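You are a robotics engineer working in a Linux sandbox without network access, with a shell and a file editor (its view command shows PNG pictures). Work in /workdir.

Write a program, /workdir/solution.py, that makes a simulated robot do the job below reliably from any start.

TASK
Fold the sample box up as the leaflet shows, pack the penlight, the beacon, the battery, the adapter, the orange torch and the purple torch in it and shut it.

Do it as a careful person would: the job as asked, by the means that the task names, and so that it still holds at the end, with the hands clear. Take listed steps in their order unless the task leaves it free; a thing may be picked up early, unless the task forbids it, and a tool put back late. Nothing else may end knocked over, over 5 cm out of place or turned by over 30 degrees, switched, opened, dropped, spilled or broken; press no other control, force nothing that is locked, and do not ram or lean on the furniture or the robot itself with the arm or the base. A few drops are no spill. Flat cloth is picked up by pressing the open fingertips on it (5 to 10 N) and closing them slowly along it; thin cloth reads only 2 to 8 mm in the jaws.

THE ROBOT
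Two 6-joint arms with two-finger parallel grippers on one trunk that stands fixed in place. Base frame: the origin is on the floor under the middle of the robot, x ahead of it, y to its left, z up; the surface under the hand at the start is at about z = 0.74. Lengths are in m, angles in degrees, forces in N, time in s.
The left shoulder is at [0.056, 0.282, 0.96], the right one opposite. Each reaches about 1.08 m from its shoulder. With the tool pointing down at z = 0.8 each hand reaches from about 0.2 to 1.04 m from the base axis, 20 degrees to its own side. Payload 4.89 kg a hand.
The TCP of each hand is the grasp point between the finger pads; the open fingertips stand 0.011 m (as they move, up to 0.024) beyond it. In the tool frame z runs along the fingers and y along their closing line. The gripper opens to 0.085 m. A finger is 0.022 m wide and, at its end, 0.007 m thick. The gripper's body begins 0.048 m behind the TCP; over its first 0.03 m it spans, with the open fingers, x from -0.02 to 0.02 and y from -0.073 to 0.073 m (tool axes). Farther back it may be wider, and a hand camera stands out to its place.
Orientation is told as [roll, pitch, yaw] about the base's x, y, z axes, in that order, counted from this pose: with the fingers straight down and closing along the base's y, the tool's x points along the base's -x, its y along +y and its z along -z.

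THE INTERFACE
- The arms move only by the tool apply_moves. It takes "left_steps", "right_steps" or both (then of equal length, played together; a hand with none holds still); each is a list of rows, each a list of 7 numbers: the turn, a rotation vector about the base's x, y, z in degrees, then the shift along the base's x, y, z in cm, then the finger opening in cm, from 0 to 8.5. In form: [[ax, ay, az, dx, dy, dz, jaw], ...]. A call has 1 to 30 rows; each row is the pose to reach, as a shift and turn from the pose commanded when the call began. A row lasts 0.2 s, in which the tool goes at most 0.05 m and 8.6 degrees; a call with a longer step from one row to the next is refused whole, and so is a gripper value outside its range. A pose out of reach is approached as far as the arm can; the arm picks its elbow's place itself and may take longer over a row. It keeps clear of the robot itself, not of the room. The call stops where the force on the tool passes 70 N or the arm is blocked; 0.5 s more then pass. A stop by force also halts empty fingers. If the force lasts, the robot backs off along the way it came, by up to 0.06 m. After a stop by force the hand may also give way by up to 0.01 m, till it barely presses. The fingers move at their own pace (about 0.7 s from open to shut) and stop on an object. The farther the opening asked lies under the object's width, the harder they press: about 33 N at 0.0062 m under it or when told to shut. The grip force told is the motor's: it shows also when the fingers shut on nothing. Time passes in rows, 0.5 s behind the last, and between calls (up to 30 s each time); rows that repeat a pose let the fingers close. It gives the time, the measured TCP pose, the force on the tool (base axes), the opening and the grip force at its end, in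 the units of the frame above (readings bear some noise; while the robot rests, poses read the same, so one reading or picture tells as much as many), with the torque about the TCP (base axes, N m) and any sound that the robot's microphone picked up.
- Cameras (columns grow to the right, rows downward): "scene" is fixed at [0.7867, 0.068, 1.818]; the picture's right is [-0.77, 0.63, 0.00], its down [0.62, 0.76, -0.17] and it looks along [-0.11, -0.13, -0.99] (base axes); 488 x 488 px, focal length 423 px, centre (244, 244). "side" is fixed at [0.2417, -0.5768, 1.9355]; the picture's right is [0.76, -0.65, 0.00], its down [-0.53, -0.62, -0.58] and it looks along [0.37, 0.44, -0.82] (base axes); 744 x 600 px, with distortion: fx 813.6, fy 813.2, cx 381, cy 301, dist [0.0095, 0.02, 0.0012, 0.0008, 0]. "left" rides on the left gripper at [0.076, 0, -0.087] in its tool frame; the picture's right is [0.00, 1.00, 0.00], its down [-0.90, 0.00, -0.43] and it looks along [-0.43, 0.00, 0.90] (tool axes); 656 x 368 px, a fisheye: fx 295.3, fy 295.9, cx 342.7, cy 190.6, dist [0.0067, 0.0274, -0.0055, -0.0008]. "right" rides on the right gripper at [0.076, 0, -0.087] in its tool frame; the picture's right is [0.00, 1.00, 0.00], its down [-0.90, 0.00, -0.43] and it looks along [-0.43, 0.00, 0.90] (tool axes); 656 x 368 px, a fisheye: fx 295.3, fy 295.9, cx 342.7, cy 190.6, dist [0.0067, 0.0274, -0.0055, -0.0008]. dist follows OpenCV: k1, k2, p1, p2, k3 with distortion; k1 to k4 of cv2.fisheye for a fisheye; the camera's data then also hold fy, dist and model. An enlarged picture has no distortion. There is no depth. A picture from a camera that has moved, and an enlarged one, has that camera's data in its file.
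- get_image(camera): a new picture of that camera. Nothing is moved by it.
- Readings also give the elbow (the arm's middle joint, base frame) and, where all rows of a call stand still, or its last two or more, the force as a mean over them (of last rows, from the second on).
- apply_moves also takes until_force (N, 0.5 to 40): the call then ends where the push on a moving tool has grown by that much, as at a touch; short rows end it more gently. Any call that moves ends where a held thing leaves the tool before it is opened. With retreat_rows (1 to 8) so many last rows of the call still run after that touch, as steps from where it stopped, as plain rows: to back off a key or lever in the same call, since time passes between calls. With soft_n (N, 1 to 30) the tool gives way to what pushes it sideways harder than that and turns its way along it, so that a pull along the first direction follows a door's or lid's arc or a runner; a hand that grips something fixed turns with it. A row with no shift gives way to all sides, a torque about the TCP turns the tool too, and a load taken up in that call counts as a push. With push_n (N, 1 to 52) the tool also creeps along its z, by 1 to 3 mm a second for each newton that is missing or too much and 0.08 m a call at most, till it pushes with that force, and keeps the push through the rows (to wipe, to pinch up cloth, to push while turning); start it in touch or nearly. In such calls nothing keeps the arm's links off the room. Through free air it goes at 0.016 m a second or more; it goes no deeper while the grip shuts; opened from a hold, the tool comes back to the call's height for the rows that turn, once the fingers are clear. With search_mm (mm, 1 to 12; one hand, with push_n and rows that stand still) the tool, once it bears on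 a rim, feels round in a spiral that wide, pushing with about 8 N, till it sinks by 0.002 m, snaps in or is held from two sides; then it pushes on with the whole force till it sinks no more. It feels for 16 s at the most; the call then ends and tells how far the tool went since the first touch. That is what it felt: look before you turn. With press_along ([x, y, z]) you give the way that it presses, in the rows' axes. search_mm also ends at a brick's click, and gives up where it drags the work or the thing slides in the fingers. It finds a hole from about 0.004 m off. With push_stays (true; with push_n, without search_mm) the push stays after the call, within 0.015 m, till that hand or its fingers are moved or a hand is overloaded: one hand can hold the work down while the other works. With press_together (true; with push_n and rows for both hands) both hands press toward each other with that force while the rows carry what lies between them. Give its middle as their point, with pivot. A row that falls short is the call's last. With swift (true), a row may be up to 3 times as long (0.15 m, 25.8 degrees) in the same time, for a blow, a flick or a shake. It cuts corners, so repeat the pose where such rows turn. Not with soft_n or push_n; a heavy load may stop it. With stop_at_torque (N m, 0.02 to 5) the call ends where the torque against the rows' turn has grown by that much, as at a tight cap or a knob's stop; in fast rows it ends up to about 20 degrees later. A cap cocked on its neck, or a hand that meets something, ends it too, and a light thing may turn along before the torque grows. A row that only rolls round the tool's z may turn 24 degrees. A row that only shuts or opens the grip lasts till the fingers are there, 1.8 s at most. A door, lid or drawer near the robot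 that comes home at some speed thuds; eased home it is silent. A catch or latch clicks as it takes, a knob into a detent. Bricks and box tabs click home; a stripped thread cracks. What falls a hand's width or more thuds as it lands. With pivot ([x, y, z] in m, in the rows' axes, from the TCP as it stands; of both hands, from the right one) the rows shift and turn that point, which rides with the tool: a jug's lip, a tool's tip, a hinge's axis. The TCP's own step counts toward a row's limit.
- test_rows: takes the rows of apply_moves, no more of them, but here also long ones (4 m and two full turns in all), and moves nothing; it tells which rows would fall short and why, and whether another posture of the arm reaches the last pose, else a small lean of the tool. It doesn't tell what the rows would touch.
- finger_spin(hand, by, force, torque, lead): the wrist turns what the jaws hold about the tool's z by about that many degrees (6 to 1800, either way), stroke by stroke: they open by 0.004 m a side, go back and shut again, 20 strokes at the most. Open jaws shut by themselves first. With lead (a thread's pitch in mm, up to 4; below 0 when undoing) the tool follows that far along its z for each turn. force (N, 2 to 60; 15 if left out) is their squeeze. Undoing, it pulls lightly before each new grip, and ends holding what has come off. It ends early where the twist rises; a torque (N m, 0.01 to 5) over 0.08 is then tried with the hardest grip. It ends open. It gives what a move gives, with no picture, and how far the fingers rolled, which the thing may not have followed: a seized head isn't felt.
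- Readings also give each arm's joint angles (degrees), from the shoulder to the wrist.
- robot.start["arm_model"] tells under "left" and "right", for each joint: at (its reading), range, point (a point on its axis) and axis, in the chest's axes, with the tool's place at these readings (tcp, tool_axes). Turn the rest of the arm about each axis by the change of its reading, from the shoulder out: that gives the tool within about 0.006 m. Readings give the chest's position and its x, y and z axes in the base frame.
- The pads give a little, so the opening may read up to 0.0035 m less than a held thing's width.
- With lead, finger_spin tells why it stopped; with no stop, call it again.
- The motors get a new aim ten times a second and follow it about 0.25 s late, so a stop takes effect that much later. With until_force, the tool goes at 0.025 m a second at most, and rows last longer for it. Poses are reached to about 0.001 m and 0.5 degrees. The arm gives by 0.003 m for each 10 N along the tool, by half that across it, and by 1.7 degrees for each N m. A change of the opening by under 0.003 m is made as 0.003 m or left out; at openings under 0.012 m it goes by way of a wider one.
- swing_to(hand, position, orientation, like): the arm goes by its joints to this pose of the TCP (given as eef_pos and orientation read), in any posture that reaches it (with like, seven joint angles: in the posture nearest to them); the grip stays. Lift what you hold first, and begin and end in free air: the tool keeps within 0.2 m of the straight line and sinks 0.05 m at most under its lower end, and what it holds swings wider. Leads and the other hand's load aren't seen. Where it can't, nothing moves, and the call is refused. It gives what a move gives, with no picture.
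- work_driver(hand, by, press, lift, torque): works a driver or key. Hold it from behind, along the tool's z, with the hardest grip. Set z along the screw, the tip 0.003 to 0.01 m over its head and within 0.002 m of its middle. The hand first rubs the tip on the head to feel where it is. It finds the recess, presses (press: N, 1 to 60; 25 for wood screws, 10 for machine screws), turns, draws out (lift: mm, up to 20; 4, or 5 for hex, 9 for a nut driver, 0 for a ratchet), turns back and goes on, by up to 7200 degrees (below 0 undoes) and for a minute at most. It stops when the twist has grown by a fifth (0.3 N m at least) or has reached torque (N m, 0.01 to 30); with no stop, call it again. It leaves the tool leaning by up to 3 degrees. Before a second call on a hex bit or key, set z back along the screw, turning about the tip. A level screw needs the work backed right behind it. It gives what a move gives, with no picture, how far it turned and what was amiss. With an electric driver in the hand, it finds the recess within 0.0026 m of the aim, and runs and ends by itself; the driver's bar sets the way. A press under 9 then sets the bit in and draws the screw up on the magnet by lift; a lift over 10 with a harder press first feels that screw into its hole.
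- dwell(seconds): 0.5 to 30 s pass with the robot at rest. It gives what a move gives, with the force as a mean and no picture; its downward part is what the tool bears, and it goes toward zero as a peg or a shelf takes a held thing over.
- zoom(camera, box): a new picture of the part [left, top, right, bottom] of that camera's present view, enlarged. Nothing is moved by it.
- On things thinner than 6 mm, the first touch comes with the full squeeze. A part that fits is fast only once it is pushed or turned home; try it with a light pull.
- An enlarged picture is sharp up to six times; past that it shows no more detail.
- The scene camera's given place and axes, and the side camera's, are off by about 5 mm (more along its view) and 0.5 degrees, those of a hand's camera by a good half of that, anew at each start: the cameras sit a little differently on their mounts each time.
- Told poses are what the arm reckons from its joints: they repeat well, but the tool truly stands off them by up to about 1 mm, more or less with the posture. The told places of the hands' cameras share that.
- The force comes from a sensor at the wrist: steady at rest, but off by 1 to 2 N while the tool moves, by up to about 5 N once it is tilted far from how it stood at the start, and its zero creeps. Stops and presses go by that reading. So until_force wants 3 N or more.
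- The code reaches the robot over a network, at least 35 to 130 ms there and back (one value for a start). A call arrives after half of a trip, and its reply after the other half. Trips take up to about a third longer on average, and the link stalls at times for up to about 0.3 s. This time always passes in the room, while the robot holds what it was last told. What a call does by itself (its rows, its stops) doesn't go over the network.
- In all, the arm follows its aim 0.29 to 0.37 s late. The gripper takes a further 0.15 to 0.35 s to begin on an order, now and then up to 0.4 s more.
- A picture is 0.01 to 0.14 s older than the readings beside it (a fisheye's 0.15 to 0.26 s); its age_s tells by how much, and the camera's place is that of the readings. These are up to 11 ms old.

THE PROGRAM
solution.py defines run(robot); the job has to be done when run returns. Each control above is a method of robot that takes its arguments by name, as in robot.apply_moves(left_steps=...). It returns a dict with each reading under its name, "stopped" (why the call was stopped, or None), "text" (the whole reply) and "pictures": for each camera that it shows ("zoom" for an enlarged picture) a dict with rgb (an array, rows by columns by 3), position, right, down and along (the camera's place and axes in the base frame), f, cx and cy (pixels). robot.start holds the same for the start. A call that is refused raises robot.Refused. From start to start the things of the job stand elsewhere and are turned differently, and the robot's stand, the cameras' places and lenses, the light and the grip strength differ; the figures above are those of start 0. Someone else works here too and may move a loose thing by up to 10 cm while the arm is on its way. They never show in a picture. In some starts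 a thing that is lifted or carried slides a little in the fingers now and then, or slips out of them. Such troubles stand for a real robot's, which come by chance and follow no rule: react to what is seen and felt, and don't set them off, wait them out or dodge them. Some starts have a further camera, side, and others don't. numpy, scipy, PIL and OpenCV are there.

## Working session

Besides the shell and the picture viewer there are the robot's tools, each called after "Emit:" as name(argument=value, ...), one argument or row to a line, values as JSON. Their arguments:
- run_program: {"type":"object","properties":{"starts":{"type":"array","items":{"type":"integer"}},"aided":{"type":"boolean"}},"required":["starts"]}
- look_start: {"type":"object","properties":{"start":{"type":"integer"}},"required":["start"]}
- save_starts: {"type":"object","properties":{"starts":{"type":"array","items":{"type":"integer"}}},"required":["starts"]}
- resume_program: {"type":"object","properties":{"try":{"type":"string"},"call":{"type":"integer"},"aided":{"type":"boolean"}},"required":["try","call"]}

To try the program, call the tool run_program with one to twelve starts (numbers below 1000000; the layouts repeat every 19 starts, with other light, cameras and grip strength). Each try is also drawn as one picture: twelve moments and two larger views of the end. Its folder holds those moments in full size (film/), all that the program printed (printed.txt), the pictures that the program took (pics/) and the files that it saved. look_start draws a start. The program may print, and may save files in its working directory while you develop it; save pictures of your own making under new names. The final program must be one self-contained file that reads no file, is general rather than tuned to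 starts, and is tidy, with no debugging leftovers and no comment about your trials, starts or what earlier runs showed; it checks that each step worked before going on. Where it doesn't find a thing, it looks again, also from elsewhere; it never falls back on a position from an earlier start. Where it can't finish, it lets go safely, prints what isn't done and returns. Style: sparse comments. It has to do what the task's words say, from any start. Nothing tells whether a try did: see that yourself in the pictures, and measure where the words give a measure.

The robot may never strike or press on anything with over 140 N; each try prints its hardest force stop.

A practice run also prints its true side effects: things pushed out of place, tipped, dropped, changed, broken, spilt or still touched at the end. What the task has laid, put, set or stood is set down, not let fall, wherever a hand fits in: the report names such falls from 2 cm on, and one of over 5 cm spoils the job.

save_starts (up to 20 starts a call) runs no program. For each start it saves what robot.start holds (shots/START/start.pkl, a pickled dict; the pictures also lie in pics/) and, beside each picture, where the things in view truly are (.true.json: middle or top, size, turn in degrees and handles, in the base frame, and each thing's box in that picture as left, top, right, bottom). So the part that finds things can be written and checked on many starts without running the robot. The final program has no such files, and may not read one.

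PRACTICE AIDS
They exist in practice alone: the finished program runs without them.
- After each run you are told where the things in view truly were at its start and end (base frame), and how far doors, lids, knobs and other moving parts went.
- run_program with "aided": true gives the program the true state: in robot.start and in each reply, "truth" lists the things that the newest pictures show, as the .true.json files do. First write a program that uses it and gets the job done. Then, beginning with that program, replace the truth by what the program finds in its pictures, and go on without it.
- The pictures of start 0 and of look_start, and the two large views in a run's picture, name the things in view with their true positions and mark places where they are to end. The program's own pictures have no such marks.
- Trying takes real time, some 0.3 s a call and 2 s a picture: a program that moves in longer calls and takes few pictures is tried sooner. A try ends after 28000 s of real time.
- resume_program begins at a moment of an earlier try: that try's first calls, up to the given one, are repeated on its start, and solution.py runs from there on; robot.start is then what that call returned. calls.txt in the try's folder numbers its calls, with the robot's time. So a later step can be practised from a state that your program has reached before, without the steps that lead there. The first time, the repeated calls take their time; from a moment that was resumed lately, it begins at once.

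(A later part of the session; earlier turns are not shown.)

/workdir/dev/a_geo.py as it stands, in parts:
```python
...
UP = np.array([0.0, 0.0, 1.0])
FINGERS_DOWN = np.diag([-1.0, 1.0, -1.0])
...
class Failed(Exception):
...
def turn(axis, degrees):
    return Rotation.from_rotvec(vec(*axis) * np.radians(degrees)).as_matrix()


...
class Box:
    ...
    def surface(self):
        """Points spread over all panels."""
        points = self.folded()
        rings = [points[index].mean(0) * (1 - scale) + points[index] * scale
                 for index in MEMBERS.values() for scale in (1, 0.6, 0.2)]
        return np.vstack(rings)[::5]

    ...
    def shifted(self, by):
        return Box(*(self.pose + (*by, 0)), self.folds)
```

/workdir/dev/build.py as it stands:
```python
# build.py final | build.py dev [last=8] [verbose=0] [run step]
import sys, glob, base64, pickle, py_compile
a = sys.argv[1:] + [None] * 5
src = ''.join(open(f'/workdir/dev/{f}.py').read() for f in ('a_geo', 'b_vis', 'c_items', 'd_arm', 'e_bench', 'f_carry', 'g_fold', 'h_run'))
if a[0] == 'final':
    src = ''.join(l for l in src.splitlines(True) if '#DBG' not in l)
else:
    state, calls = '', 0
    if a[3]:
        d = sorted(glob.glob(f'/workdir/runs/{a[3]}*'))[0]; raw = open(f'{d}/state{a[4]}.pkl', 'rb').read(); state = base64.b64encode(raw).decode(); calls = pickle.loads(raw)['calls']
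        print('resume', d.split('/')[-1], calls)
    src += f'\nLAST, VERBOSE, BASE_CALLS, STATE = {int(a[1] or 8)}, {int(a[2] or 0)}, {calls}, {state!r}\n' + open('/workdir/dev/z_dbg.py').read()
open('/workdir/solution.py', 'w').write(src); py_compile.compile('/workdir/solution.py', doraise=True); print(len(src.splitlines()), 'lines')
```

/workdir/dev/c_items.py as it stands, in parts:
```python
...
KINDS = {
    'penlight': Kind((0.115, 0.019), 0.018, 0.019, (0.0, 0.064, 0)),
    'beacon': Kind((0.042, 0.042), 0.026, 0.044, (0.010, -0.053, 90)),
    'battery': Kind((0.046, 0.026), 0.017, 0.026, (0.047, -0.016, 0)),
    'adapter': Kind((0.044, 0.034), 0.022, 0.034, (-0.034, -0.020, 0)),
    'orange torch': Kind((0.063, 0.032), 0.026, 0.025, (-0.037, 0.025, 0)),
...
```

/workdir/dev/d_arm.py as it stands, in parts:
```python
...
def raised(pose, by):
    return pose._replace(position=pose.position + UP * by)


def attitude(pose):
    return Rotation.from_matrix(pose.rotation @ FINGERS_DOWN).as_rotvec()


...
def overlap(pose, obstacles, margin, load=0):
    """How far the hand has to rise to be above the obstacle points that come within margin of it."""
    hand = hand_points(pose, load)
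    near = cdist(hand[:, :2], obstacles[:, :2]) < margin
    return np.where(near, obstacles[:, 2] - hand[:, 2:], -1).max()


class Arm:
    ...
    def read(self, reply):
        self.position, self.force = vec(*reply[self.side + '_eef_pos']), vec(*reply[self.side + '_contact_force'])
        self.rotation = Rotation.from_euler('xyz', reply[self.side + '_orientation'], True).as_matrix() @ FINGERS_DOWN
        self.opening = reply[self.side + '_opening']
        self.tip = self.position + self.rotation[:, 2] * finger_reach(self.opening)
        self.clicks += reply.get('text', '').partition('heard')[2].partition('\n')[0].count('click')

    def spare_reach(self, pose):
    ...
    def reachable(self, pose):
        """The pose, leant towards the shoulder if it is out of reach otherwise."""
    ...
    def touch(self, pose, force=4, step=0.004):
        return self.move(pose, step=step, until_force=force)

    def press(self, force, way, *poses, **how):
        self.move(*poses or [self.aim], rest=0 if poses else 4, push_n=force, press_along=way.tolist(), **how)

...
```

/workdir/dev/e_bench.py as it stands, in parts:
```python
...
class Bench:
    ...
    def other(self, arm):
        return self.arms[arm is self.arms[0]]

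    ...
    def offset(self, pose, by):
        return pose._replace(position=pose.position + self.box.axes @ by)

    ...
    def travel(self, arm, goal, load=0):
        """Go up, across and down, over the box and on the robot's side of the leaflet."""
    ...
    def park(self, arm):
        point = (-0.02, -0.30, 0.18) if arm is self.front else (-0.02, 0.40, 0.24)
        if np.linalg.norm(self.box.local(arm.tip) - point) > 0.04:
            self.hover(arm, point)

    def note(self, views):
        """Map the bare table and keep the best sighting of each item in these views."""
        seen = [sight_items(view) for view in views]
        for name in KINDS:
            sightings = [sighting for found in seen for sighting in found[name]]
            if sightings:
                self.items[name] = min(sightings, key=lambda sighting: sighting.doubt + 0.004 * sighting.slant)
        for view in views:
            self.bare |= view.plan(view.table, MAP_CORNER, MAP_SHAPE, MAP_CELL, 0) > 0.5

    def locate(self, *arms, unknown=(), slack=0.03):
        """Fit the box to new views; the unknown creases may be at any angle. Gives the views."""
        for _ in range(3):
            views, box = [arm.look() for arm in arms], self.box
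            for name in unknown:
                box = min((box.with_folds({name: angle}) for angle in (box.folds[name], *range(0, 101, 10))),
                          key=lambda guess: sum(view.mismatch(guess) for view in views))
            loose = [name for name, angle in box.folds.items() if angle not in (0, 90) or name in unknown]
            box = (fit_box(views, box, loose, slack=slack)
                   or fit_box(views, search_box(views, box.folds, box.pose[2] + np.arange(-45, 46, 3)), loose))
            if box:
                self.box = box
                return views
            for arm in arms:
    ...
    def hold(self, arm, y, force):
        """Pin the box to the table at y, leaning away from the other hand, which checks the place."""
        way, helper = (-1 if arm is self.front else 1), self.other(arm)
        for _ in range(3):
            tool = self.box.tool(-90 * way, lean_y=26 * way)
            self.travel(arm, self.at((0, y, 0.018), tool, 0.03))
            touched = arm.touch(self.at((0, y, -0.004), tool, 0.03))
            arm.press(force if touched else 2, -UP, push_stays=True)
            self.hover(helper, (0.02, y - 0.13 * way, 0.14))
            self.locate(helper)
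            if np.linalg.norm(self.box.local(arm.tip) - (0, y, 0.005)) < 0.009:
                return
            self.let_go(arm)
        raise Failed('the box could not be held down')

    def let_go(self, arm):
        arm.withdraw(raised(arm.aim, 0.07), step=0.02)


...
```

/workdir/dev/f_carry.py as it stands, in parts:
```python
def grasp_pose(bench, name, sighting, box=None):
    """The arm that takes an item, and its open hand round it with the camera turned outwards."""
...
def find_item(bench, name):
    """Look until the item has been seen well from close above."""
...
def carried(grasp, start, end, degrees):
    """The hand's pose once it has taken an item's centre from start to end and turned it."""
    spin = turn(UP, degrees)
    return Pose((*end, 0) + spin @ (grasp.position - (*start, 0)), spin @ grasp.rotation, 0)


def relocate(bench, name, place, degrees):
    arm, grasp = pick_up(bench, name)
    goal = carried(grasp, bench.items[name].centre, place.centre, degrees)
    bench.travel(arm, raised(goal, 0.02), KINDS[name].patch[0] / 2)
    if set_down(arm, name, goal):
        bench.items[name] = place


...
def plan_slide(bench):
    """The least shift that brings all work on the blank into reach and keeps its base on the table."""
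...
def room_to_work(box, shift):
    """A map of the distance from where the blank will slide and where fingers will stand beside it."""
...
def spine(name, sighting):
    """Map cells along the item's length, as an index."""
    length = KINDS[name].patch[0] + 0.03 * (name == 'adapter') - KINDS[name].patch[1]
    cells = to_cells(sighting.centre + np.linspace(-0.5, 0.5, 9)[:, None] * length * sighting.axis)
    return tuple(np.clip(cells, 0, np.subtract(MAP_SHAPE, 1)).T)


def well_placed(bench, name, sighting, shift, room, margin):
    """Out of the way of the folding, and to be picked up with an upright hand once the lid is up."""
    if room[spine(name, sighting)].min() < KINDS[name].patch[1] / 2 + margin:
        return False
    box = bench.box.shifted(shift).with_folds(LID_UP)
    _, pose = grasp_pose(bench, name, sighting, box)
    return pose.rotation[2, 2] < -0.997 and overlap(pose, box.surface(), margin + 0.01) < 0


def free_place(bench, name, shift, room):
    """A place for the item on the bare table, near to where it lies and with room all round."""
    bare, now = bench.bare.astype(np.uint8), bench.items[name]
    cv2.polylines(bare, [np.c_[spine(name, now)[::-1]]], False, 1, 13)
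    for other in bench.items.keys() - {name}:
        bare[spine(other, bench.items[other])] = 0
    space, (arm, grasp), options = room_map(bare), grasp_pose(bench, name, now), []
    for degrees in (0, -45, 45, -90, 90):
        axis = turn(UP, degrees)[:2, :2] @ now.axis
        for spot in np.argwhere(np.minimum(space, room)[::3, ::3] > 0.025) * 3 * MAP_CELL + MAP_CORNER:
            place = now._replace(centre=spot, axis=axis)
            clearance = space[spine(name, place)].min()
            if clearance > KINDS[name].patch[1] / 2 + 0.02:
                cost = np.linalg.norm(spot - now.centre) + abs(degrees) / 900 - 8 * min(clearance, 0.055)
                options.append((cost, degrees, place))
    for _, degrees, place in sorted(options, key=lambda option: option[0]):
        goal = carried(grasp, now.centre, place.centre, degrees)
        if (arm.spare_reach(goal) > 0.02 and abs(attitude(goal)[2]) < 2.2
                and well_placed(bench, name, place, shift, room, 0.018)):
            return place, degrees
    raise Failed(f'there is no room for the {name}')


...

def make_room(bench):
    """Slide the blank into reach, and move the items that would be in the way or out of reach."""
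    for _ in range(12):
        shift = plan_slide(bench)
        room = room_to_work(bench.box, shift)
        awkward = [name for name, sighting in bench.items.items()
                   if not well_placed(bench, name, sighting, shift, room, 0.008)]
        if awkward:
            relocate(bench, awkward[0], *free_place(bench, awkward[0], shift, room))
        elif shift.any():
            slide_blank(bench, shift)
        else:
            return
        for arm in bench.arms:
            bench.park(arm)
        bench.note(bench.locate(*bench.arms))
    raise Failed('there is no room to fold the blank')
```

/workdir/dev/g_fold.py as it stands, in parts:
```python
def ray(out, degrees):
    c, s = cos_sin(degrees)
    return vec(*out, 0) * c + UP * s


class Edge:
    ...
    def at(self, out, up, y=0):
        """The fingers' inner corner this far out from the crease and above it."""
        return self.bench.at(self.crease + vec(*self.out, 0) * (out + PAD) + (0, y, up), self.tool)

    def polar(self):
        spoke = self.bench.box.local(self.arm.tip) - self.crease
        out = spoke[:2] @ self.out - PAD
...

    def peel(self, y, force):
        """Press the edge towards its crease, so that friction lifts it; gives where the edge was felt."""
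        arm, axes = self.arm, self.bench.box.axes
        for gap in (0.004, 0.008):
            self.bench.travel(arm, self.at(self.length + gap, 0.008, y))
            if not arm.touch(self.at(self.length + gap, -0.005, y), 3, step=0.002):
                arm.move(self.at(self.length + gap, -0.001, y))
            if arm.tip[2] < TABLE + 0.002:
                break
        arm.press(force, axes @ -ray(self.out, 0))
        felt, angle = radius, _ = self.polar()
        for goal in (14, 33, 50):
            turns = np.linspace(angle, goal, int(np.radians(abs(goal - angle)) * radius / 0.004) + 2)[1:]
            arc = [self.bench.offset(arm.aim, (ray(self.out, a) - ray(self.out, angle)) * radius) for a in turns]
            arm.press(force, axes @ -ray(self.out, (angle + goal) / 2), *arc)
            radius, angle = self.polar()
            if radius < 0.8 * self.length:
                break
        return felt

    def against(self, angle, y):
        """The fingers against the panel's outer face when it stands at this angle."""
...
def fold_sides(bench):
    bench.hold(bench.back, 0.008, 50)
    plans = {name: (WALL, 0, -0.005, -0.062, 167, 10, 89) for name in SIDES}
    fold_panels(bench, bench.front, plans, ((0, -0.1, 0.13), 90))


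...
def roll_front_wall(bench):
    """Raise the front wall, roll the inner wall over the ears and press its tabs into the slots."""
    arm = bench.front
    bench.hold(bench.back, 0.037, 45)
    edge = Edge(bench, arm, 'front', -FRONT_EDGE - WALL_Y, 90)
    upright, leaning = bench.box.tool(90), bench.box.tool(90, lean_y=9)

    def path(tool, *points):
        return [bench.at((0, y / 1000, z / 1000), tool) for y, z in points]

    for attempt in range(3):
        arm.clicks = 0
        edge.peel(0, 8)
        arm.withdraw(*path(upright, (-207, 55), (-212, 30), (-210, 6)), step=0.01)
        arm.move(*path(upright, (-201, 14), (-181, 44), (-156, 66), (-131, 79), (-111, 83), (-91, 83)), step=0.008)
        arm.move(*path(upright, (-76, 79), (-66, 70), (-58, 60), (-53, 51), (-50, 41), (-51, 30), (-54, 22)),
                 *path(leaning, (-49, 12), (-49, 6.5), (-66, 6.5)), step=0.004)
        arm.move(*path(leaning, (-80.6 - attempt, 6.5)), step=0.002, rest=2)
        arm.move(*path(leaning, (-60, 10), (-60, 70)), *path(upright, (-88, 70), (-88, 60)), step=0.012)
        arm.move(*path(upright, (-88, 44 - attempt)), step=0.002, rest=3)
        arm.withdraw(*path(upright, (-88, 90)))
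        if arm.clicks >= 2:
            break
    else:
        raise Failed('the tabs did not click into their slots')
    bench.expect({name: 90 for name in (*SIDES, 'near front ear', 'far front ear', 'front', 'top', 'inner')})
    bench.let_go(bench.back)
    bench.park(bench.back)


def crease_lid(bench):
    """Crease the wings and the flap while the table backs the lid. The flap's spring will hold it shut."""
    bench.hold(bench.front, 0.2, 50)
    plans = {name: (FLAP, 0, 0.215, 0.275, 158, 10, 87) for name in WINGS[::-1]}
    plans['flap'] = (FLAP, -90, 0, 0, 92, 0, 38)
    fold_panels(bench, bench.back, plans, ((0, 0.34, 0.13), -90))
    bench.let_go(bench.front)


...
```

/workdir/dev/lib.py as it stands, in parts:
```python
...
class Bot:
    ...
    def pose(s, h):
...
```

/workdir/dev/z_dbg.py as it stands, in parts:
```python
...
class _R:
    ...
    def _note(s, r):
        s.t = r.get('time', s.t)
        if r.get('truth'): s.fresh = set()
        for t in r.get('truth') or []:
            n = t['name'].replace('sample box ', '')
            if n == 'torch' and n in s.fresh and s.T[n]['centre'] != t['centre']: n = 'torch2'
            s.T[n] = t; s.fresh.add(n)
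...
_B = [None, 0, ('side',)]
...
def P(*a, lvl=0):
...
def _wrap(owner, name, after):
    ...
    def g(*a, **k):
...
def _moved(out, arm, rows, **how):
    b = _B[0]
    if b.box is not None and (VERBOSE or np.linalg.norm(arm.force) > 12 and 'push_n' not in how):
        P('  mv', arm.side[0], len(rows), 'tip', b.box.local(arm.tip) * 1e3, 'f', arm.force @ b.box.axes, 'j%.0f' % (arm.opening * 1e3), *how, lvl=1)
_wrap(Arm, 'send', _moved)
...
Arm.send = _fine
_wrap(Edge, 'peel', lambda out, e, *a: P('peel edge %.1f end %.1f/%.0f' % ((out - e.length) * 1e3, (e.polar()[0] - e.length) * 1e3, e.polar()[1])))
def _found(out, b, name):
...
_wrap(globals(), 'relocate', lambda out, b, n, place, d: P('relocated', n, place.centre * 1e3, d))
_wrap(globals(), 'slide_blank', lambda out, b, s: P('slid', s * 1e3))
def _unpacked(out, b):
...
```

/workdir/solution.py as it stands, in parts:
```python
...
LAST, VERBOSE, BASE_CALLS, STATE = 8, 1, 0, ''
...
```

View /workdir/tmp/a.png

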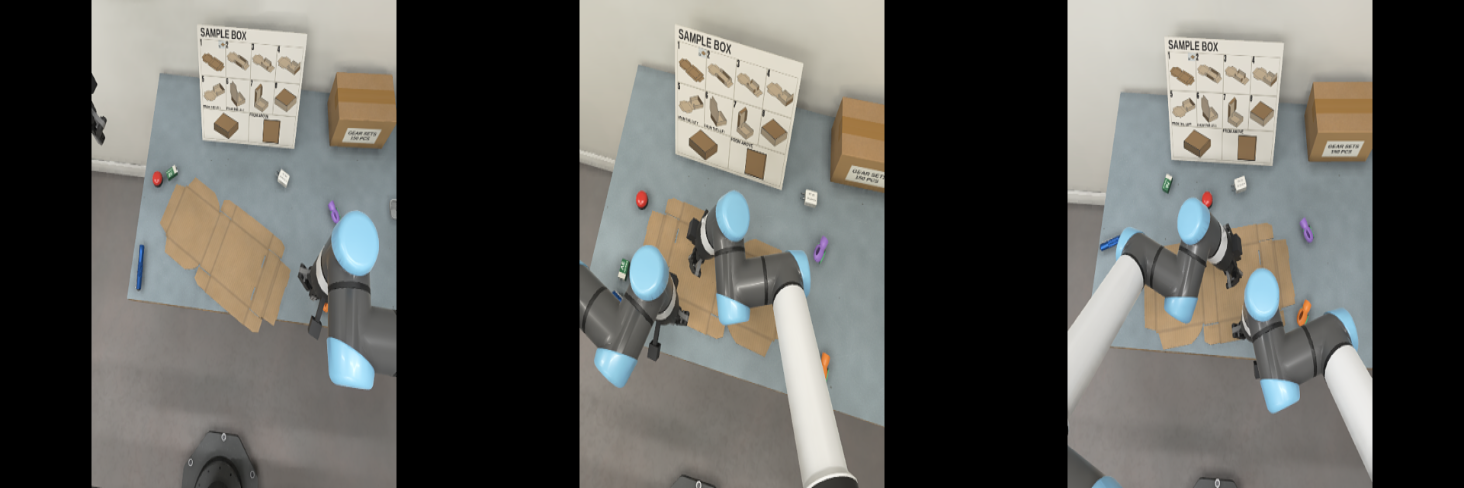

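```bash
cd /workdir/dev; python3 - <<'E'
s=open('g_fold.py').read()
s=s.replace('''        arm.press(force, axes @ -ray(self.out, 0))
        felt, angle = radius, _ = self.polar()
''','''        arm.touch(self.bench.offset(arm.aim, -0.014 * ray(self.out, 0)), 3, step=0.002)
        arm.press(force, axes @ -ray(self.out, 0))
        off = self.polar()[0] - self.length - 0.001
        if abs(off) < 0.008:
            self.bench.box = self.bench.box.shifted(off * axes[:2, :2] @ self.out)
        radius, angle = self.polar()
''')
s=s.replace('''                break
        return felt
''','''                break
        return off #DBG
''').replace('so that friction lifts it; gives where the edge was felt."""','so that friction lifts it."""')
s=s.replace("bench.hold(bench.back, 0.008, 50)","bench.hold(bench.back, 0.008, 42)").replace("bench.hold(bench.front, 0.2, 50)","bench.hold(bench.front, 0.2, 42)").replace("bench.hold(bench.back, 0.037, 45)","bench.hold(bench.back, 0.037, 40)")
open('g_fold.py','w').write(s)

s=open('e_bench.py').read()
s=s.replace('''            arm.press(force if touched else 2, -UP, push_stays=True)
''','''            if touched:
                arm.press(force, -UP)
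                eased = arm.aim._replace(position=arm.aim.position + arm.force * (0.0003, 0.0003, 0))
                arm.press(force, -UP, eased, eased, eased, push_stays=True)
''')
open('e_bench.py','w').write(s)

s=open('f_carry.py').read()
s=s.replace('''    _, pose = grasp_pose(bench, name, sighting, box)
    return pose.rotation[2, 2] < -0.997 and overlap(pose, box.surface(), margin + 0.01) < 0
''','''    arm, pose = grasp_pose(bench, name, sighting, box)
    return (arm.spare_reach(pose._replace(rotation=FINGERS_DOWN)) > 2 * margin - 0.033
            and overlap(pose, box.surface(), margin + 0.01) < 0)
''')
old=s[s.index("    for _, degrees, place in sorted(options"):s.index("def make_room(bench):")]
new='''    options.sort(key=lambda option: option[0])
    for margin in (0.018, 0.011):
        for _, degrees, place in options:
            goal = carried(grasp, now.centre, place.centre, degrees)
            if (arm.spare_reach(goal) > 0.02 and abs(attitude(goal)[2]) < 2.2
                    and well_placed(bench, name, place, shift, room, margin)):
                return place, degrees
    return None


def slide_blank(bench, shift):
    """Drag the blank under two fingertips that stand abreast."""
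    arm, heading = bench.front, np.degrees(np.arctan2(shift[1], shift[0]))
    tool = turn(UP, (heading + 90) % 180 - 90) @ FINGERS_DOWN
    bench.park(bench.back)
    bench.travel(arm, arm.reachable(bench.at((0, 0.06, 0.018), tool, 0.05)))
    arm.touch(raised(arm.aim, -0.022))
    arm.press(15, -UP)
    goal = arm.aim._replace(position=arm.aim.position + (*shift * 1.1, 0))
    arm.press(15, -UP, goal, step=0.008)
    bench.let_go(arm)
    bench.box = bench.box.shifted(shift)


'''
s=s.replace(old,new)
old=s[s.index("    for _ in range(12):\n        shift = plan_slide"):]
new='''    for name in KINDS:
        if name not in bench.items:
            find_item(bench, name)
    for _ in range(12):
        shift = plan_slide(bench)
        room = room_to_work(bench.box, shift)
        for name, sighting in bench.items.items():
            move = not well_placed(bench, name, sighting, shift, room, 0.008) and free_place(bench, name, shift, room)
            if move:
                relocate(bench, name, *move)
                break
        else:
            if not shift.any():
                return
            slide_blank(bench, shift)
        for arm in bench.arms:
            bench.park(arm)
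        bench.note(bench.locate(*bench.arms))
    raise Failed('there is no room to fold the blank')
'''
s=s.replace(old,new)
open('f_carry.py','w').write(s)
s=open('z_dbg.py').read()
s=s.replace("% ((out - e.length) * 1e3, (e.polar()","% (out * 1e3, (e.polar()")
s=s.replace("_wrap(globals(), 'slide_blank'","_wrap(globals(), 'free_place', lambda out, b, n, sh, room: P('awkward', n, 'room %.0f' % (room[spine(n, b.items[n])].min() * 1e3), 'shift', sh * 1e3, 'NO PLACE' * (out is None)))\n_wrap(globals(), 'slide_blank'")
s=s.replace("    b = _B[0]\n    if b.box is not None and (VERBOSE","    b = _B[0]\n    o = np.array(b.robot.last[b.other(arm).side + '_contact_force'])\n    if b.box is not None and (VERBOSE")
s=s.replace("*how, lvl=1)","*how, *(['o', o @ b.box.axes] if np.linalg.norm(o) > 8 else []), lvl=1)")
s=s.replace("        s.t = r.get('time', s.t)\n","        s.t = r.get('time', s.t)\n        if 'left_contact_force' in r: s.last = r\n")
open('z_dbg.py','w').write(s)
E
python3 build.py dev 8 1
```

```text
1317 lines
```

Emit:
run_program(
  starts=[5,12,3],
  aided=true,
)

```text
start 5: the program ran to its end; ended at 450 s after 208 calls; force stops 1, the hardest at 70 N; side effects: none; picture: runs/049_start5/film.png
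truly, at the start (base frame, m): sample box middle [0.764, -0.169, 0.741], turned -19.0 degrees; penlight middle [0.729, 0.263, 0.749], turned -85.0 degrees; sample box inside top [0.764, -0.167, 0.743], turned -19.0 degrees; beacon middle [0.647, 0.1, 0.753], turned 21.0 degrees; battery middle [0.959, 0.237, 0.748], turned -12.0 degrees; adapter middle [0.975, -0.218, 0.751], turned 65.0 degrees; torch middle [0.648, -0.426, 0.751], turned -24.0 degrees; torch middle [0.889, -0.458, 0.751], turned 33.0 degrees; sample box inner wall middle [0.707, -0.331, 0.741], turned to 0.0 degrees (shut 90.0, open 0.0); sample box wall top middle [0.716, -0.305, 0.741], turned to -0.0 degrees (shut 90.0, open 0.0); sample box left front ear middle [0.62, -0.243, 0.741], turned to -0.0 degrees (shut 90.0, open 0.0); sample box front wall middle [0.725, -0.279, 0.741], turned to -0.0 degrees (shut 90.0, open 0.0); sample box right front ear middle [0.829, -0.317, 0.741], turned to -0.0 degrees (shut 90.0, open 0.0); sample box left lid wing middle [0.745, 0.082, 0.741], turned to 0.0 degrees (shut 90.0, open 0.0); sample box left side middle [0.659, -0.132, 0.741], turned to 0.0 degrees (shut 90.0, open 0.0); sample box right side middle [0.869, -0.206, 0.741], turned to 0.0 degrees (shut 90.0, open 0.0)
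truly, at the end (base frame, m): sample box middle [0.715, -0.016, 0.742], turned -20.0 degrees; penlight middle [0.68, 0.341, 0.749], turned 6.0 degrees; sample box inside top [0.716, -0.014, 0.743], turned -20.0 degrees; beacon middle [0.934, 0.316, 0.753], turned 21.0 degrees; battery middle [0.947, 0.268, 0.748], turned -56.0 degrees; adapter middle [0.975, -0.218, 0.751], turned 65.0 degrees; torch middle [0.648, -0.426, 0.751], turned -24.0 degrees; torch middle [0.889, -0.458, 0.751], turned 33.0 degrees; sample box lid middle [0.794, 0.197, 0.741], turned to 0.1 degrees (shut 90.0, open 0.0); sample box back wall middle [0.756, 0.093, 0.742], turned to -0.1 degrees (shut 90.0, open 0.0); sample box left back ear middle [0.69, 0.086, 0.766], turned to 93.8 degrees (shut 90.0, open 0.0); sample box right back ear middle [0.801, 0.044, 0.766], turned to 94.9 degrees (shut 90.0, open 0.0); sample box left lid wing middle [0.701, 0.235, 0.742], turned to 1.1 degrees (shut 90.0, open 0.0); sample box right lid wing middle [0.89, 0.165, 0.744], turned to 8.3 degrees (shut 90.0, open 0.0); sample box lid flap middle [0.831, 0.297, 0.742], turned to 1.4 degrees (shut 90.0, open 0.0); sample box left side middle [0.634, 0.014, 0.766], turned to 90.0 degrees (shut 90.0, open 0.0)
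truly, parts that move: sample box inner wall turns from 90 (shut) to 0 (open) degrees: 0 at the start, 0 to 107.2 on the way, 92.4 at the end; sample box wall top turns from 90 (shut) to 0 (open) degrees: -0 at the start, -0.1 to 97.5 on the way, 86.7 at the end; sample box left front ear turns from 90 (shut) to 0 (open) degrees: -0 at the start, -74.8 to 147.1 on the way, 89.6 at the end; sample box front wall turns from 90 (shut) to 0 (open) degrees: -0 at the start, -0 to 90.4 on the way, 89.4 at the end; sample box right front ear turns from 90 (shut) to 0 (open) degrees: -0 at the start, -72.5 to 145.2 on the way, 89.6 at the end; sample box left lid wing turns from 90 (shut) to 0 (open) degrees: 0 at the start, 0 to 1.1 on the way, 1.1 at the end; sample box left side turns from 90 (shut) to 0 (open) degrees: 0 at the start, 0 to 159.7 on the way, 90 at the end; sample box right side turns from 90 (shut) to 0 (open) degrees: 0 at the start, 0 to 159 on the way, 90 at the end
FAILED creasing the wings and the flap the left arm stopped: stopped in row 7 (right hand): the force on the tool passed its limit at 70 N (the readings are from after the stop) (hand on the other arm); the commanded pose is now the measured one
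the right arm stopped: it fell short

start 12: the program ran to its end; ended at 846 s after 406 calls; force stops 0; side effects: none; picture: runs/049_start12/film.png
truly, at the start (base frame, m): sample box middle [0.833, 0.017, 0.741], turned 174.0 degrees; penlight middle [0.594, 0.262, 0.749], turned -65.0 degrees; sample box inside top [0.833, 0.015, 0.743], turned 174.0 degrees; beacon middle [0.857, 0.293, 0.753], turned -135.0 degrees; battery middle [0.67, 0.259, 0.748], turned 176.0 degrees; adapter middle [1.003, -0.288, 0.751], turned 92.0 degrees; torch middle [0.606, -0.407, 0.751], turned -13.0 degrees; torch middle [0.864, -0.373, 0.751], turned -27.0 degrees; sample box right front ear middle [0.734, 0.145, 0.741], turned to -0.0 degrees (shut 90.0, open 0.0); sample box lid flap middle [0.8, -0.315, 0.741], turned to 0.0 degrees (shut 90.0, open 0.0); sample box inner wall middle [0.85, 0.188, 0.741], turned to 0.0 degrees (shut 90.0, open 0.0); sample box wall top middle [0.847, 0.16, 0.741], turned to -0.0 degrees (shut 90.0, open 0.0); sample box right lid wing middle [0.71, -0.202, 0.741], turned to 0.0 degrees (shut 90.0, open 0.0); sample box front wall middle [0.845, 0.133, 0.741], turned to -0.0 degrees (shut 90.0, open 0.0); sample box right side middle [0.723, 0.028, 0.741], turned to 0.0 degrees (shut 90.0, open 0.0); sample box lid middle [0.811, -0.209, 0.741], turned to 0.0 degrees (shut 90.0, open 0.0)
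truly, at the end (base frame, m): sample box middle [0.746, 0.073, 0.741], turned 176.0 degrees; penlight middle [0.738, 0.008, 0.752], turned -3.0 degrees; sample box inside top [0.746, 0.071, 0.743], turned 176.0 degrees; beacon middle [0.758, 0.124, 0.756], turned 131.0 degrees; battery middle [0.789, 0.09, 0.751], turned -180.0 degrees; adapter middle [0.716, 0.099, 0.754], turned -1.0 degrees; torch middle [0.703, 0.05, 0.754], turned -1.0 degrees; torch middle [0.777, 0.046, 0.754], turned -1.0 degrees; sample box wall top middle [0.752, 0.161, 0.791], turned to 90.2 degrees (shut 90.0, open 0.0); sample box front wall middle [0.752, 0.165, 0.766], turned to 89.5 degrees (shut 90.0, open 0.0); sample box right front ear middle [0.695, 0.165, 0.766], turned to 89.6 degrees (shut 90.0, open 0.0); sample box inner wall middle [0.752, 0.158, 0.766], turned to 90.4 degrees (shut 90.0, open 0.0); sample box lid flap middle [0.751, 0.154, 0.764], turned to 83.5 degrees (shut 90.0, open 0.0); sample box left front ear middle [0.809, 0.157, 0.766], turned to 89.6 degrees (shut 90.0, open 0.0); sample box lid middle [0.745, 0.066, 0.787], turned to 94.6 degrees (shut 90.0, open 0.0); sample box right side middle [0.659, 0.079, 0.766], turned to 89.9 degrees (shut 90.0, open 0.0)
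truly, parts that move: sample box right front ear turns from 90 (shut) to 0 (open) degrees: -0 at the start, -73.2 to 148.2 on the way, 89.6 at the end; sample box lid flap turns from 90 (shut) to 0 (open) degrees: 0 at the start, 0 to 99.8 on the way, 83.5 at the end; sample box inner wall turns from 90 (shut) to 0 (open) degrees: 0 at the start, 0 to 105.4 on the way, 90.4 at the end; sample box wall top turns from 90 (shut) to 0 (open) degrees: -0 at the start, -0.1 to 97.4 on the way, 90.2 at the end; sample box right lid wing turns from 90 (shut) to 0 (open) degrees: 0 at the start, 0 to 152.5 on the way, 90.7 at the end; sample box front wall turns from 90 (shut) to 0 (open) degrees: -0 at the start, -0 to 90.4 on the way, 89.5 at the end; sample box right side turns from 90 (shut) to 0 (open) degrees: 0 at the start, 0 to 159.1 on the way, 89.9 at the end; sample box lid turns from 90 (shut) to 0 (open) degrees: 0 at the start, -0.3 to 94.6 on the way, 94.6 at the end
done

start 3: the program ran to its end; ended at 796 s after 399 calls; force stops 0; side effects: beacon was let fall 4 cm into its place; picture: runs/049_start3/film.png
truly, at the start (base frame, m): sample box middle [0.706, -0.067, 0.741], turned 10.0 degrees; penlight middle [0.785, 0.412, 0.749], turned -69.0 degrees; sample box inside top [0.706, -0.066, 0.743], turned 10.0 degrees; beacon middle [0.911, 0.068, 0.753], turned 17.0 degrees; battery middle [0.951, 0.232, 0.748], turned -19.0 degrees; adapter middle [0.958, -0.056, 0.751], turned 109.0 degrees; torch middle [0.641, -0.299, 0.751], turned -34.0 degrees; torch middle [0.847, -0.324, 0.751], turned 33.0 degrees; sample box left front ear middle [0.617, -0.202, 0.741], turned to -0.0 degrees (shut 90.0, open 0.0); sample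 box inner wall middle [0.735, -0.237, 0.741], turned to 0.0 degrees (shut 90.0, open 0.0); sample box wall top middle [0.731, -0.209, 0.741], turned to -0.0 degrees (shut 90.0, open 0.0); sample box front wall middle [0.726, -0.182, 0.741], turned to -0.0 degrees (shut 90.0, open 0.0); sample box lid flap middle [0.648, 0.261, 0.741], turned to 0.0 degrees (shut 90.0, open 0.0); sample box left side middle [0.596, -0.087, 0.741], turned to 0.0 degrees (shut 90.0, open 0.0); sample box lid middle [0.667, 0.156, 0.741], turned to 0.0 degrees (shut 90.0, open 0.0); sample box right lid wing middle [0.766, 0.177, 0.741], turned to 0.0 degrees (shut 90.0, open 0.0)
truly, at the end (base frame, m): sample box middle [0.714, -0.07, 0.741], turned 10.0 degrees; penlight middle [0.699, -0.005, 0.752], turned 9.0 degrees; sample box inside top [0.713, -0.068, 0.743], turned 10.0 degrees; beacon middle [0.724, -0.089, 0.759], turned 101.0 degrees; battery middle [0.767, -0.08, 0.751], turned 8.0 degrees; adapter middle [0.681, -0.098, 0.762], turned 8.0 degrees; torch middle [0.67, -0.052, 0.754], turned 11.0 degrees; torch middle [0.742, -0.042, 0.754], turned 12.0 degrees; sample box lid flap middle [0.668, 0.203, 0.889], turned to 44.5 degrees (shut 90.0, open 0.0); sample box left lid wing middle [0.601, 0.108, 0.838], turned to 91.2 degrees (shut 90.0, open 0.0); sample box lid middle [0.68, 0.13, 0.82], turned to -0.9 degrees (shut 90.0, open 0.0); sample box right lid wing middle [0.762, 0.135, 0.838], turned to 92.3 degrees (shut 90.0, open 0.0); sample box wall top middle [0.728, -0.157, 0.79], turned to 95.0 degrees (shut 90.0, open 0.0); sample box inner wall middle [0.728, -0.153, 0.766], turned to 84.2 degrees (shut 90.0, open 0.0); sample box front wall middle [0.729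, -0.16, 0.766], turned to 89.4 degrees (shut 90.0, open 0.0); sample box right front ear middle [0.785, -0.147, 0.766], turned to 89.6 degrees (shut 90.0, open 0.0)
truly, parts that move: sample box left front ear turns from 90 (shut) to 0 (open) degrees: -0 at the start, -74.6 to 150.8 on the way, 89.6 at the end; sample box inner wall turns from 90 (shut) to 0 (open) degrees: 0 at the start, 0 to 105 on the way, 84.2 at the end; sample box wall top turns from 90 (shut) to 0 (open) degrees: -0 at the start, -0 to 97.6 on the way, 95 at the end; sample box front wall turns from 90 (shut) to 0 (open) degrees: -0 at the start, -0 to 90.5 on the way, 89.4 at the end; sample box lid flap turns from 90 (shut) to 0 (open) degrees: 0 at the start, 0 to 90.2 on the way, 44.5 at the end; sample box left side turns from 90 (shut) to 0 (open) degrees: 0 at the start, 0 to 159.6 on the way, 90 at the end; sample box lid turns from 90 (shut) to 0 (open) degrees: 0 at the start, -0.9 to 10.3 on the way, -0.9 at the end; sample box right lid wing turns from 90 (shut) to 0 (open) degrees: 0 at the start, 0 to 154.8 on the way, 92.3 at the end
FAILED packing the beacon is not to be seen
```

```bash
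cd /workdir/dev; python3 lg.py last3
```

```text
##### 049_start12
[0 0s] == 0
[18 26s] locate [833.1 17.2 174.3] err [0.1 -0.3] m3095 c12
[18 26s] mounts [array([1.2, 0.4, 10.9, -0.2, -0. , 0.1]), array([-1.1, 3.1, 5.1, -0.2, 0.1, 0.3])] items ['penlight', 'beacon', 'battery', 'adapter', 'orange torch', 'purple torch']
[18 26s] == 1
[18 26s] awkward penlight room 8 shift [-100. 50.]
[22 33s] found penlight [593.8 257.9] err [-0.2 -4.1] size [122. 18.9] slant 0.36 doubt 0.4
[25 39s] picked penlight left w17.7
[29 47s] set penlight True dz 0.0 w26.4
[29 47s] relocated penlight [600. 268.] -45
[34 53s] locate [833.3 17.2 174.2] err [0.3 -0.3] m912 c4
[34 53s] awkward battery room 0 shift [-100. 50.]
[37 57s] found battery [674.2 258.6] err [4.2 -0.4] size [45.5 28. ] slant 0.35 doubt 0.5
[40 63s] picked battery left w26.0
[44 70s] set battery True dz 0.4 w35.2
[44 70s] relocated battery [684. 304.] 0
[49 74s] locate [833.3 17.2 174.3] err [0.3 -0.2] m913 c4
[49 74s] awkward adapter room 84 shift [-100. 50.]
[52 80s] found adapter [1002.2 -291.6] err [-0.8 -3.6] size [43.1 33.2] slant 0.37 doubt 0.9
[55 87s] picked adapter right w35.5
[59 94s] set adapter True dz -1.1 w44.5
[59 94s] relocated adapter [972. -344.] 0
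[64 100s] locate [833.4 17.3 174.3] err [0.4 -0.3] m904 c5
[69 112s] STOP  3 (left hand): the held thing left the tool
[70 113s] slid [-100. 50.]
[76 121s] locate [747.2 62.8 175.4] err [0.2 0.1] m918 c4
[81 130s] STOP  3 (left hand): the held thing left the tool
[82 132s] slid [-10. 10.]
[87 138s] locate [739.2 71.3 175.6] err [0.2 -0.4] m901 c3
[87 138s] == 2
[94 150s] locate [739.2 72.5 175.6] err [0.1 -1.5] m204 c2
[101 163s] peel edge -3.3 end -0.8/55
[113 197s] peel edge -0.6 end 0.6/52
[121 223s] locate [741.3 71.5 175.8] err [0.2 -0.5] m260 c3 ns=95/95 nfe=-43 nbe=-38/-41 fs=96/95 ffe=-43/-42 fbe=-38/-42
[121 223s] == 3
[134 268s] locate [742.6 71.4 175.6] err [0.6 -0.4] m241 c6 ns=89/88 nfe=89/88 fs=91/89 ffe=89/86 fbe=-43/-42
[144 288s] locate [740.7 71.1 175.9] err [-0.4 -1. ] m291 c3
[157 335s] locate [741.7 70.7 175.8] err [0.7 -0.7] m238 c2 nbe=94/94 fbe=95/96
[160 341s] == 4
[167 355s] locate [741.6 71. 175.7] err [0.5 -1.1] m230 c0
[174 371s] peel edge -0.0 end -5.2/51
[181 397s] heard: click, click
[185 404s] == 5
[192 416s] locate [742.1 70.4 175.9] err [1.2 0.5] m240 c0
[199 428s] peel edge -1.4 end -5.7/52
[211 461s] peel edge -2.1 end -5.1/55
[223 496s] peel edge -1.4 end 0.5/53
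[230 506s] locate [742.9 71.8 176.5] err [-3. 0.4] m100 c0 flap=45/44 nw=93/91 fw=93/93
[232 509s] == 6
[239 521s] locate [745.1 73.6 176. ] err [0.9 -1.7] m320 c2 top=90/88
[250 551s] locate [744.6 73.7 176.4] err [-0.5 -0.7] m312 c0 back=26
[259 578s] locate [744.6 73.6 176.4] err [-0.4 -0.6] m296 c0 back=38 lid=1
[261 581s] == 7
[264 585s] found penlight [599.5 267.8] err [-2.5 -3.2] size [122.2 19.1] slant 0.34 doubt 1.1
[267 591s] picked penlight left w17.7
[272 598s] locate [745.9 72. 175.9] err [1. 1.] m459 c1 lid=-3/-0
[276 605s] set penlight True dz 0.2 w26.4
[279 609s] found beacon [857.2 292. ] err [0.2 -1. ] size [43. 41.5] slant 0.35 doubt 0.5
[282 616s] picked beacon left w44.1
[287 622s] locate [744.6 71.6 176.4] err [-0.3 1.5] m423 c2
[291 629s] set beacon True dz -0.3 w53.6
[294 634s] found battery [683.5 304. ] err [4.5 -1. ] size [46.1 28.4] slant 0.35 doubt 0.0
[297 640s] picked battery left w26.4
[302 645s] locate [744.5 72.3 176.4] err [-0.4 0.7] m393 c1
[306 652s] set battery True dz 0.7 w35.2
[310 660s] found adapter [974.1 -343.7] err [-0.9 -2.7] size [43.9 34.1] slant 0.34 doubt 0.1
[313 666s] picked adapter right w34.0
[318 674s] locate [745.3 73.4 176.1] err [0.3 -0.4] m379 c0 lid=9 fw=102
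[322 682s] set adapter True dz -0.0 w42.8
[325 688s] found orange torch [610. -404.9] err [4. 2.1] size [68.1 31.3] slant 0.35 doubt 0.7
[328 694s] picked orange torch right w26.0
[333 701s] locate [745.8 73.9 176.1] err [0.8 -0.9] m425 c0 lid=13
[337 709s] set orange torch True dz -0.9 w35.2
[340 714s] found purple torch [868.3 -371.7] err [4.3 1.3] size [69.4 31.9] slant 0.35 doubt 0.1
[343 720s] picked purple torch right w26.0
[348 728s] locate [745. 74.1 176.2] err [-0.1 -1.1] m316 c4 lid=3 fw=92
[352 735s] set purple torch True dz -0.3 w35.2
[356 743s] locate [744.7 72. 176.1] err [-0.3 1. ] m202 c4
[356 743s] unpacked [] ada[-31.5 -24.9 14. ] bat[42. -20.9 11. ] bea[8.7 -52.7 16. ] pen[-3.3 64.4 12. ] tor[-40.1 24.8 14. ] tor[33. 23.8 14. ]
[356 743s] == 8
[359 748s] locate [744.3 71.6 176.1] err [-0.6 1.4] m134 c0
[381 797s] locate [745.7 73.5 176.1] err [0.7 -0.5] m611 c0 back=88 lid=102/93 flap=90/86
[384 802s] locate [744.4 71.6 176. ] err [-0.5 1.4] m121 c0 lid=102/93
[406 846s] locate [746. 73.2 176. ] err [-0. -0.2] m573 c0 lid=92/95 flap=90/84
[406 846s] done
##### 049_start3
[0 0s] == 0
[18 25s] locate [705.3 -67.8 9.9] err [-0.8 -0.6] m3254 c10
[18 25s] mounts [array([0.7, -0.6, -1.3, -0.1, 0.2, -0.1]), array([-0.5, 3.3, -3.6, 0.1, 0.2, -0.2])] items ['penlight', 'beacon', 'battery', 'orange torch', 'purple torch']
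[18 25s] == 1
[53 83s] found adapter [958.7 -59.1] err [0.7 -3.1] size [44.1 35.5] slant 0.39 doubt 0.0
[53 83s] awkward adapter room 81 shift [0. 0.]
[56 86s] found adapter [958.6 -58.4] err [0.6 -2.4] size [43.7 35.1] slant 0.38 doubt 0.3
[59 91s] picked adapter right w36.4
[63 98s] set adapter True dz 0.4 w45.2
[63 98s] relocated adapter [924. -104.] 0
[68 104s] locate [705.3 -67.7 10. ] err [-0.8 -0.6] m921 c4
[68 104s] == 2
[75 117s] locate [705.1 -68.1 9.9] err [-0.9 0. ] m222 c2
[82 129s] peel edge -4.5 end -1.0/54
[94 163s] peel edge -1.2 end -1.3/53
[102 189s] locate [708.2 -67.6 9.9] err [-0.9 -0.4] m257 c1 ns=95/95 nfe=-44/-42 nbe=-38/-42 fs=95/94 ffe=-41 fbe=-38/-40
[102 189s] == 3
[115 234s] locate [710.4 -66.2 10.7] err [-0.6 -0.1] m305 c3 ns=89/88 nfe=91/90 nbe=-42/-42 fs=90/89 ffe=89/84
[125 254s] locate [709.5 -66. 10.4] err [-0.5 0.1] m326 c4 ffe=89/84
[138 299s] locate [709.6 -66.4 10.5] err [-0.5 -0.3] m296 c1 nbe=96/94 ffe=89/84 fbe=94/94
[141 305s] == 4
[148 318s] locate [709.1 -66.8 10.6] err [-1. -0.7] m254 c0 ffe=89/84
[155 334s] peel edge -0.6 end -6.7/51
[162 360s] heard: click, click
[166 369s] == 5
[173 381s] locate [710.8 -66. 10.4] err [-0.1 1. ] m267 c0
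[180 393s] peel edge -0.7 end -6.2/52
[192 426s] peel edge -2.6 end -3.3/54
[204 461s] peel edge -1.1 end 0.6/53
[211 471s] locate [712.9 -66.9 9.9] err [-1. 0.3] m134 c0 flap=45/45 nw=92/91 fw=93/92
[213 474s] == 6
[220 487s] locate [713.1 -68.3 10.3] err [0. -0.3] m368 c1 top=90/87 inner=90/92
[231 517s] locate [712.5 -68.4 10.1] err [-0.6 -0.3] m322 c4 back=25
[240 544s] locate [712.6 -68.5 9.9] err [-0.5 -0.4] m314 c1 back=39 lid=1 flap=44
[242 547s] == 7
[246 554s] found penlight [785.3 407.8] err [0.3 -4.2] size [121.8 19.3] slant 0.35 doubt 0.5
[249 560s] picked penlight left w17.6
[254 568s] locate [713.5 -68. 10.3] err [0.5 -0.1] m394 c14 lid=-6/-0 nw=96/91 fw=95/92
[258 576s] set penlight True dz 0.1 w26.8
[277 607s] found beacon [911.6 67.1] err [0.6 -0.9] size [43.3 43.3] slant 0.39 doubt 0.0
[280 613s] picked beacon left w43.6
[285 619s] locate [713.3 -69.2 10.1] err [0. -1.3] m160 c0
[289 625s] set beacon True dz 43.1 w52.8
[292 630s] found battery [951.6 231.3] err [0.6 -0.7] size [49.9 28.1] slant 0.36 doubt 0.0
[295 637s] picked battery left w26.0
[300 644s] locate [713.4 -70.3 9.3] err [-0.6 -0.2] m258 c0 top=90/95 inner=90/84 lid=-2
[304 650s] set battery True dz 25.0 w35.2
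[308 659s] found adapter [926.7 -103. ] err [0.7 -4. ] size [43.5 35. ] slant 0.36 doubt 0.5
[311 664s] picked adapter right w34.4
[316 671s] locate [712.9 -69. 9.4] err [-0.9 1.1] m526 c0 top=90/95 inner=90/84
[320 677s] set adapter True dz 21.1 w43.2
[323 681s] found orange torch [642.6 -298.5] err [1.6 0.5] size [68. 31.] slant 0.34 doubt 1.0
[326 687s] picked orange torch right w26.0
[331 692s] locate [712.8 -69.1 9.5] err [-1. 1.1] m556 c0 top=90/95 inner=90/84
[335 699s] set orange torch True dz -0.2 w35.2
[338 704s] found purple torch [846.4 -319.9] err [-0.6 4.1] size [69.2 32.6] slant 0.34 doubt 0.0
[341 710s] picked purple torch right w25.6
[346 715s] locate [712.4 -68.6 9.2] err [-1.3 1.6] m503 c0 top=90/95 inner=90/84
[350 722s] set purple torch True dz -0.6 w34.4
[353 725s] locate [712.9 -68.9 9.6] err [-0.9 1.3] m236 c3 top=90/95 inner=90/84 nw=92
[356 728s] locate [712.3 -69.1 9.5] err [-1.6 1.2] m165 c0 top=90/95 inner=90/84
[359 731s] locate [712.6 -68.8 9.6] err [-1.1 1.4] m229 c5 top=90/95 inner=90/84
[359 731s] unpacked ['beacon'] ada[-36.1 -23.6 22. ] bat[51.7 -20.1 11. ] bea[7.8 -21.8 19. ] pen[-2.8 65.1 12. ] tor[-39.3 23.6 14. ] tor[33.4 21.5 14. ]
[397 792s] FAILED the beacon is not to be seen ['pack:774', 'put_in_box:741', 'g:1261', 'pick_up:703', 'g:1261', 'find_item:693']
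##### 049_start5
[0 0s] == 0
[18 25s] locate [764.8 -169.4 -19.3] err [0.9 -0.1] m3138 c19
[18 25s] mounts [array([-2.3, 0.6, 2.6, 0.3, 0. , 0.1]), array([0.4, 3.3, 0.2, -0.1, 0.1, -0.1])] items ['penlight', 'beacon', 'battery', 'adapter', 'orange torch', 'purple torch']
[18 25s] == 1
[18 25s] awkward penlight room 0 shift [-50. 150.]
[22 33s] found penlight [727.8 259.3] err [-1.2 -3.7] size [121.2 19.1] slant 0.36 doubt 0.0
[25 39s] picked penlight left w17.7
[29 48s] set penlight True dz 0.2 w26.4
[29 48s] relocated penlight [684. 340.] 90
[34 52s] locate [764.9 -169. -19.3] err [0.9 0.3] m931 c4
[34 52s] awkward beacon room 0 shift [-50. 160.]
[37 56s] found beacon [649.5 100.3] err [2.5 0.3] size [43. 41.5] slant 0.35 doubt 0.5
[40 63s] picked beacon left w44.1
[44 71s] set beacon True dz 0.4 w53.6
[44 71s] relocated beacon [936. 316.] 0
[49 76s] locate [764.9 -169.2 -19.3] err [0.9 0.1] m939 c4
[54 89s] STOP  3 (right hand): the held thing left the tool
[55 90s] slid [-60. 130.]
[61 98s] locate [724.6 -63.9 -20.7] err [0.6 0.3] m754 c18
[61 98s] awkward battery room 20 shift [-10. 60.]
[64 102s] found battery [959.9 237.2] err [0.9 0.2] size [49. 28.] slant 0.38 doubt 0.0
[67 108s] picked battery left w26.4
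[71 115s] set battery True dz 0.0 w35.2
[71 115s] relocated battery [948. 268.] -45
[76 120s] locate [724.7 -64. -20.8] err [0.6 0.2] m763 c23
[81 130s] STOP  3 (right hand): the held thing left the tool
[82 131s] slid [-10. 60.]
[88 139s] locate [719.3 -11. -21. ] err [1.2 0.5] m717 c17
[88 139s] == 2
[95 152s] locate [719.3 -12. -20.9] err [1.5 -0.5] m166 c7
[102 164s] peel edge -2.8 end -4.6/55
[114 197s] peel edge -2.0 end -7.4/52
[122 223s] locate [720.4 -12.1 -20.8] err [-0.5 -0.3] m208 c0 ns=96/95 nfe=-46/-42 nbe=-38/-42 fs=96/94 ffe=-42 fbe=-38/-41
[122 223s] == 3
[135 267s] locate [723.2 -12.7 -20.7] err [1.4 -0.3] m259 c6 ns=88/88 nfe=90/88 fs=91/89 ffe=89/86
[145 287s] locate [721.2 -11.4 -21.2] err [-0. 0.6] m281 c5 fbe=-42
[158 330s] locate [722.1 -11.9 -21. ] err [1.3 -0.5] m261 c1 nbe=95/94 fbe=94/95
[161 336s] == 4
[168 349s] locate [722.2 -12.5 -20.9] err [1.3 -0.1] m232 c0
[175 365s] peel edge 0.2 end -3.9/51
[182 391s] heard: click, click
[186 398s] == 5
[193 410s] locate [722.1 -11.9 -21.1] err [2. 0.9] m258 c0
[200 422s] peel edge 1.3 end -19.6/53
[206 445s] STOP  7 (right hand): the force on the tool passed its limit at 70 N 
[206 445s] FAILED the left arm stopped:  7 (right hand): the force on the tool passed its limit at 70 N 
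```

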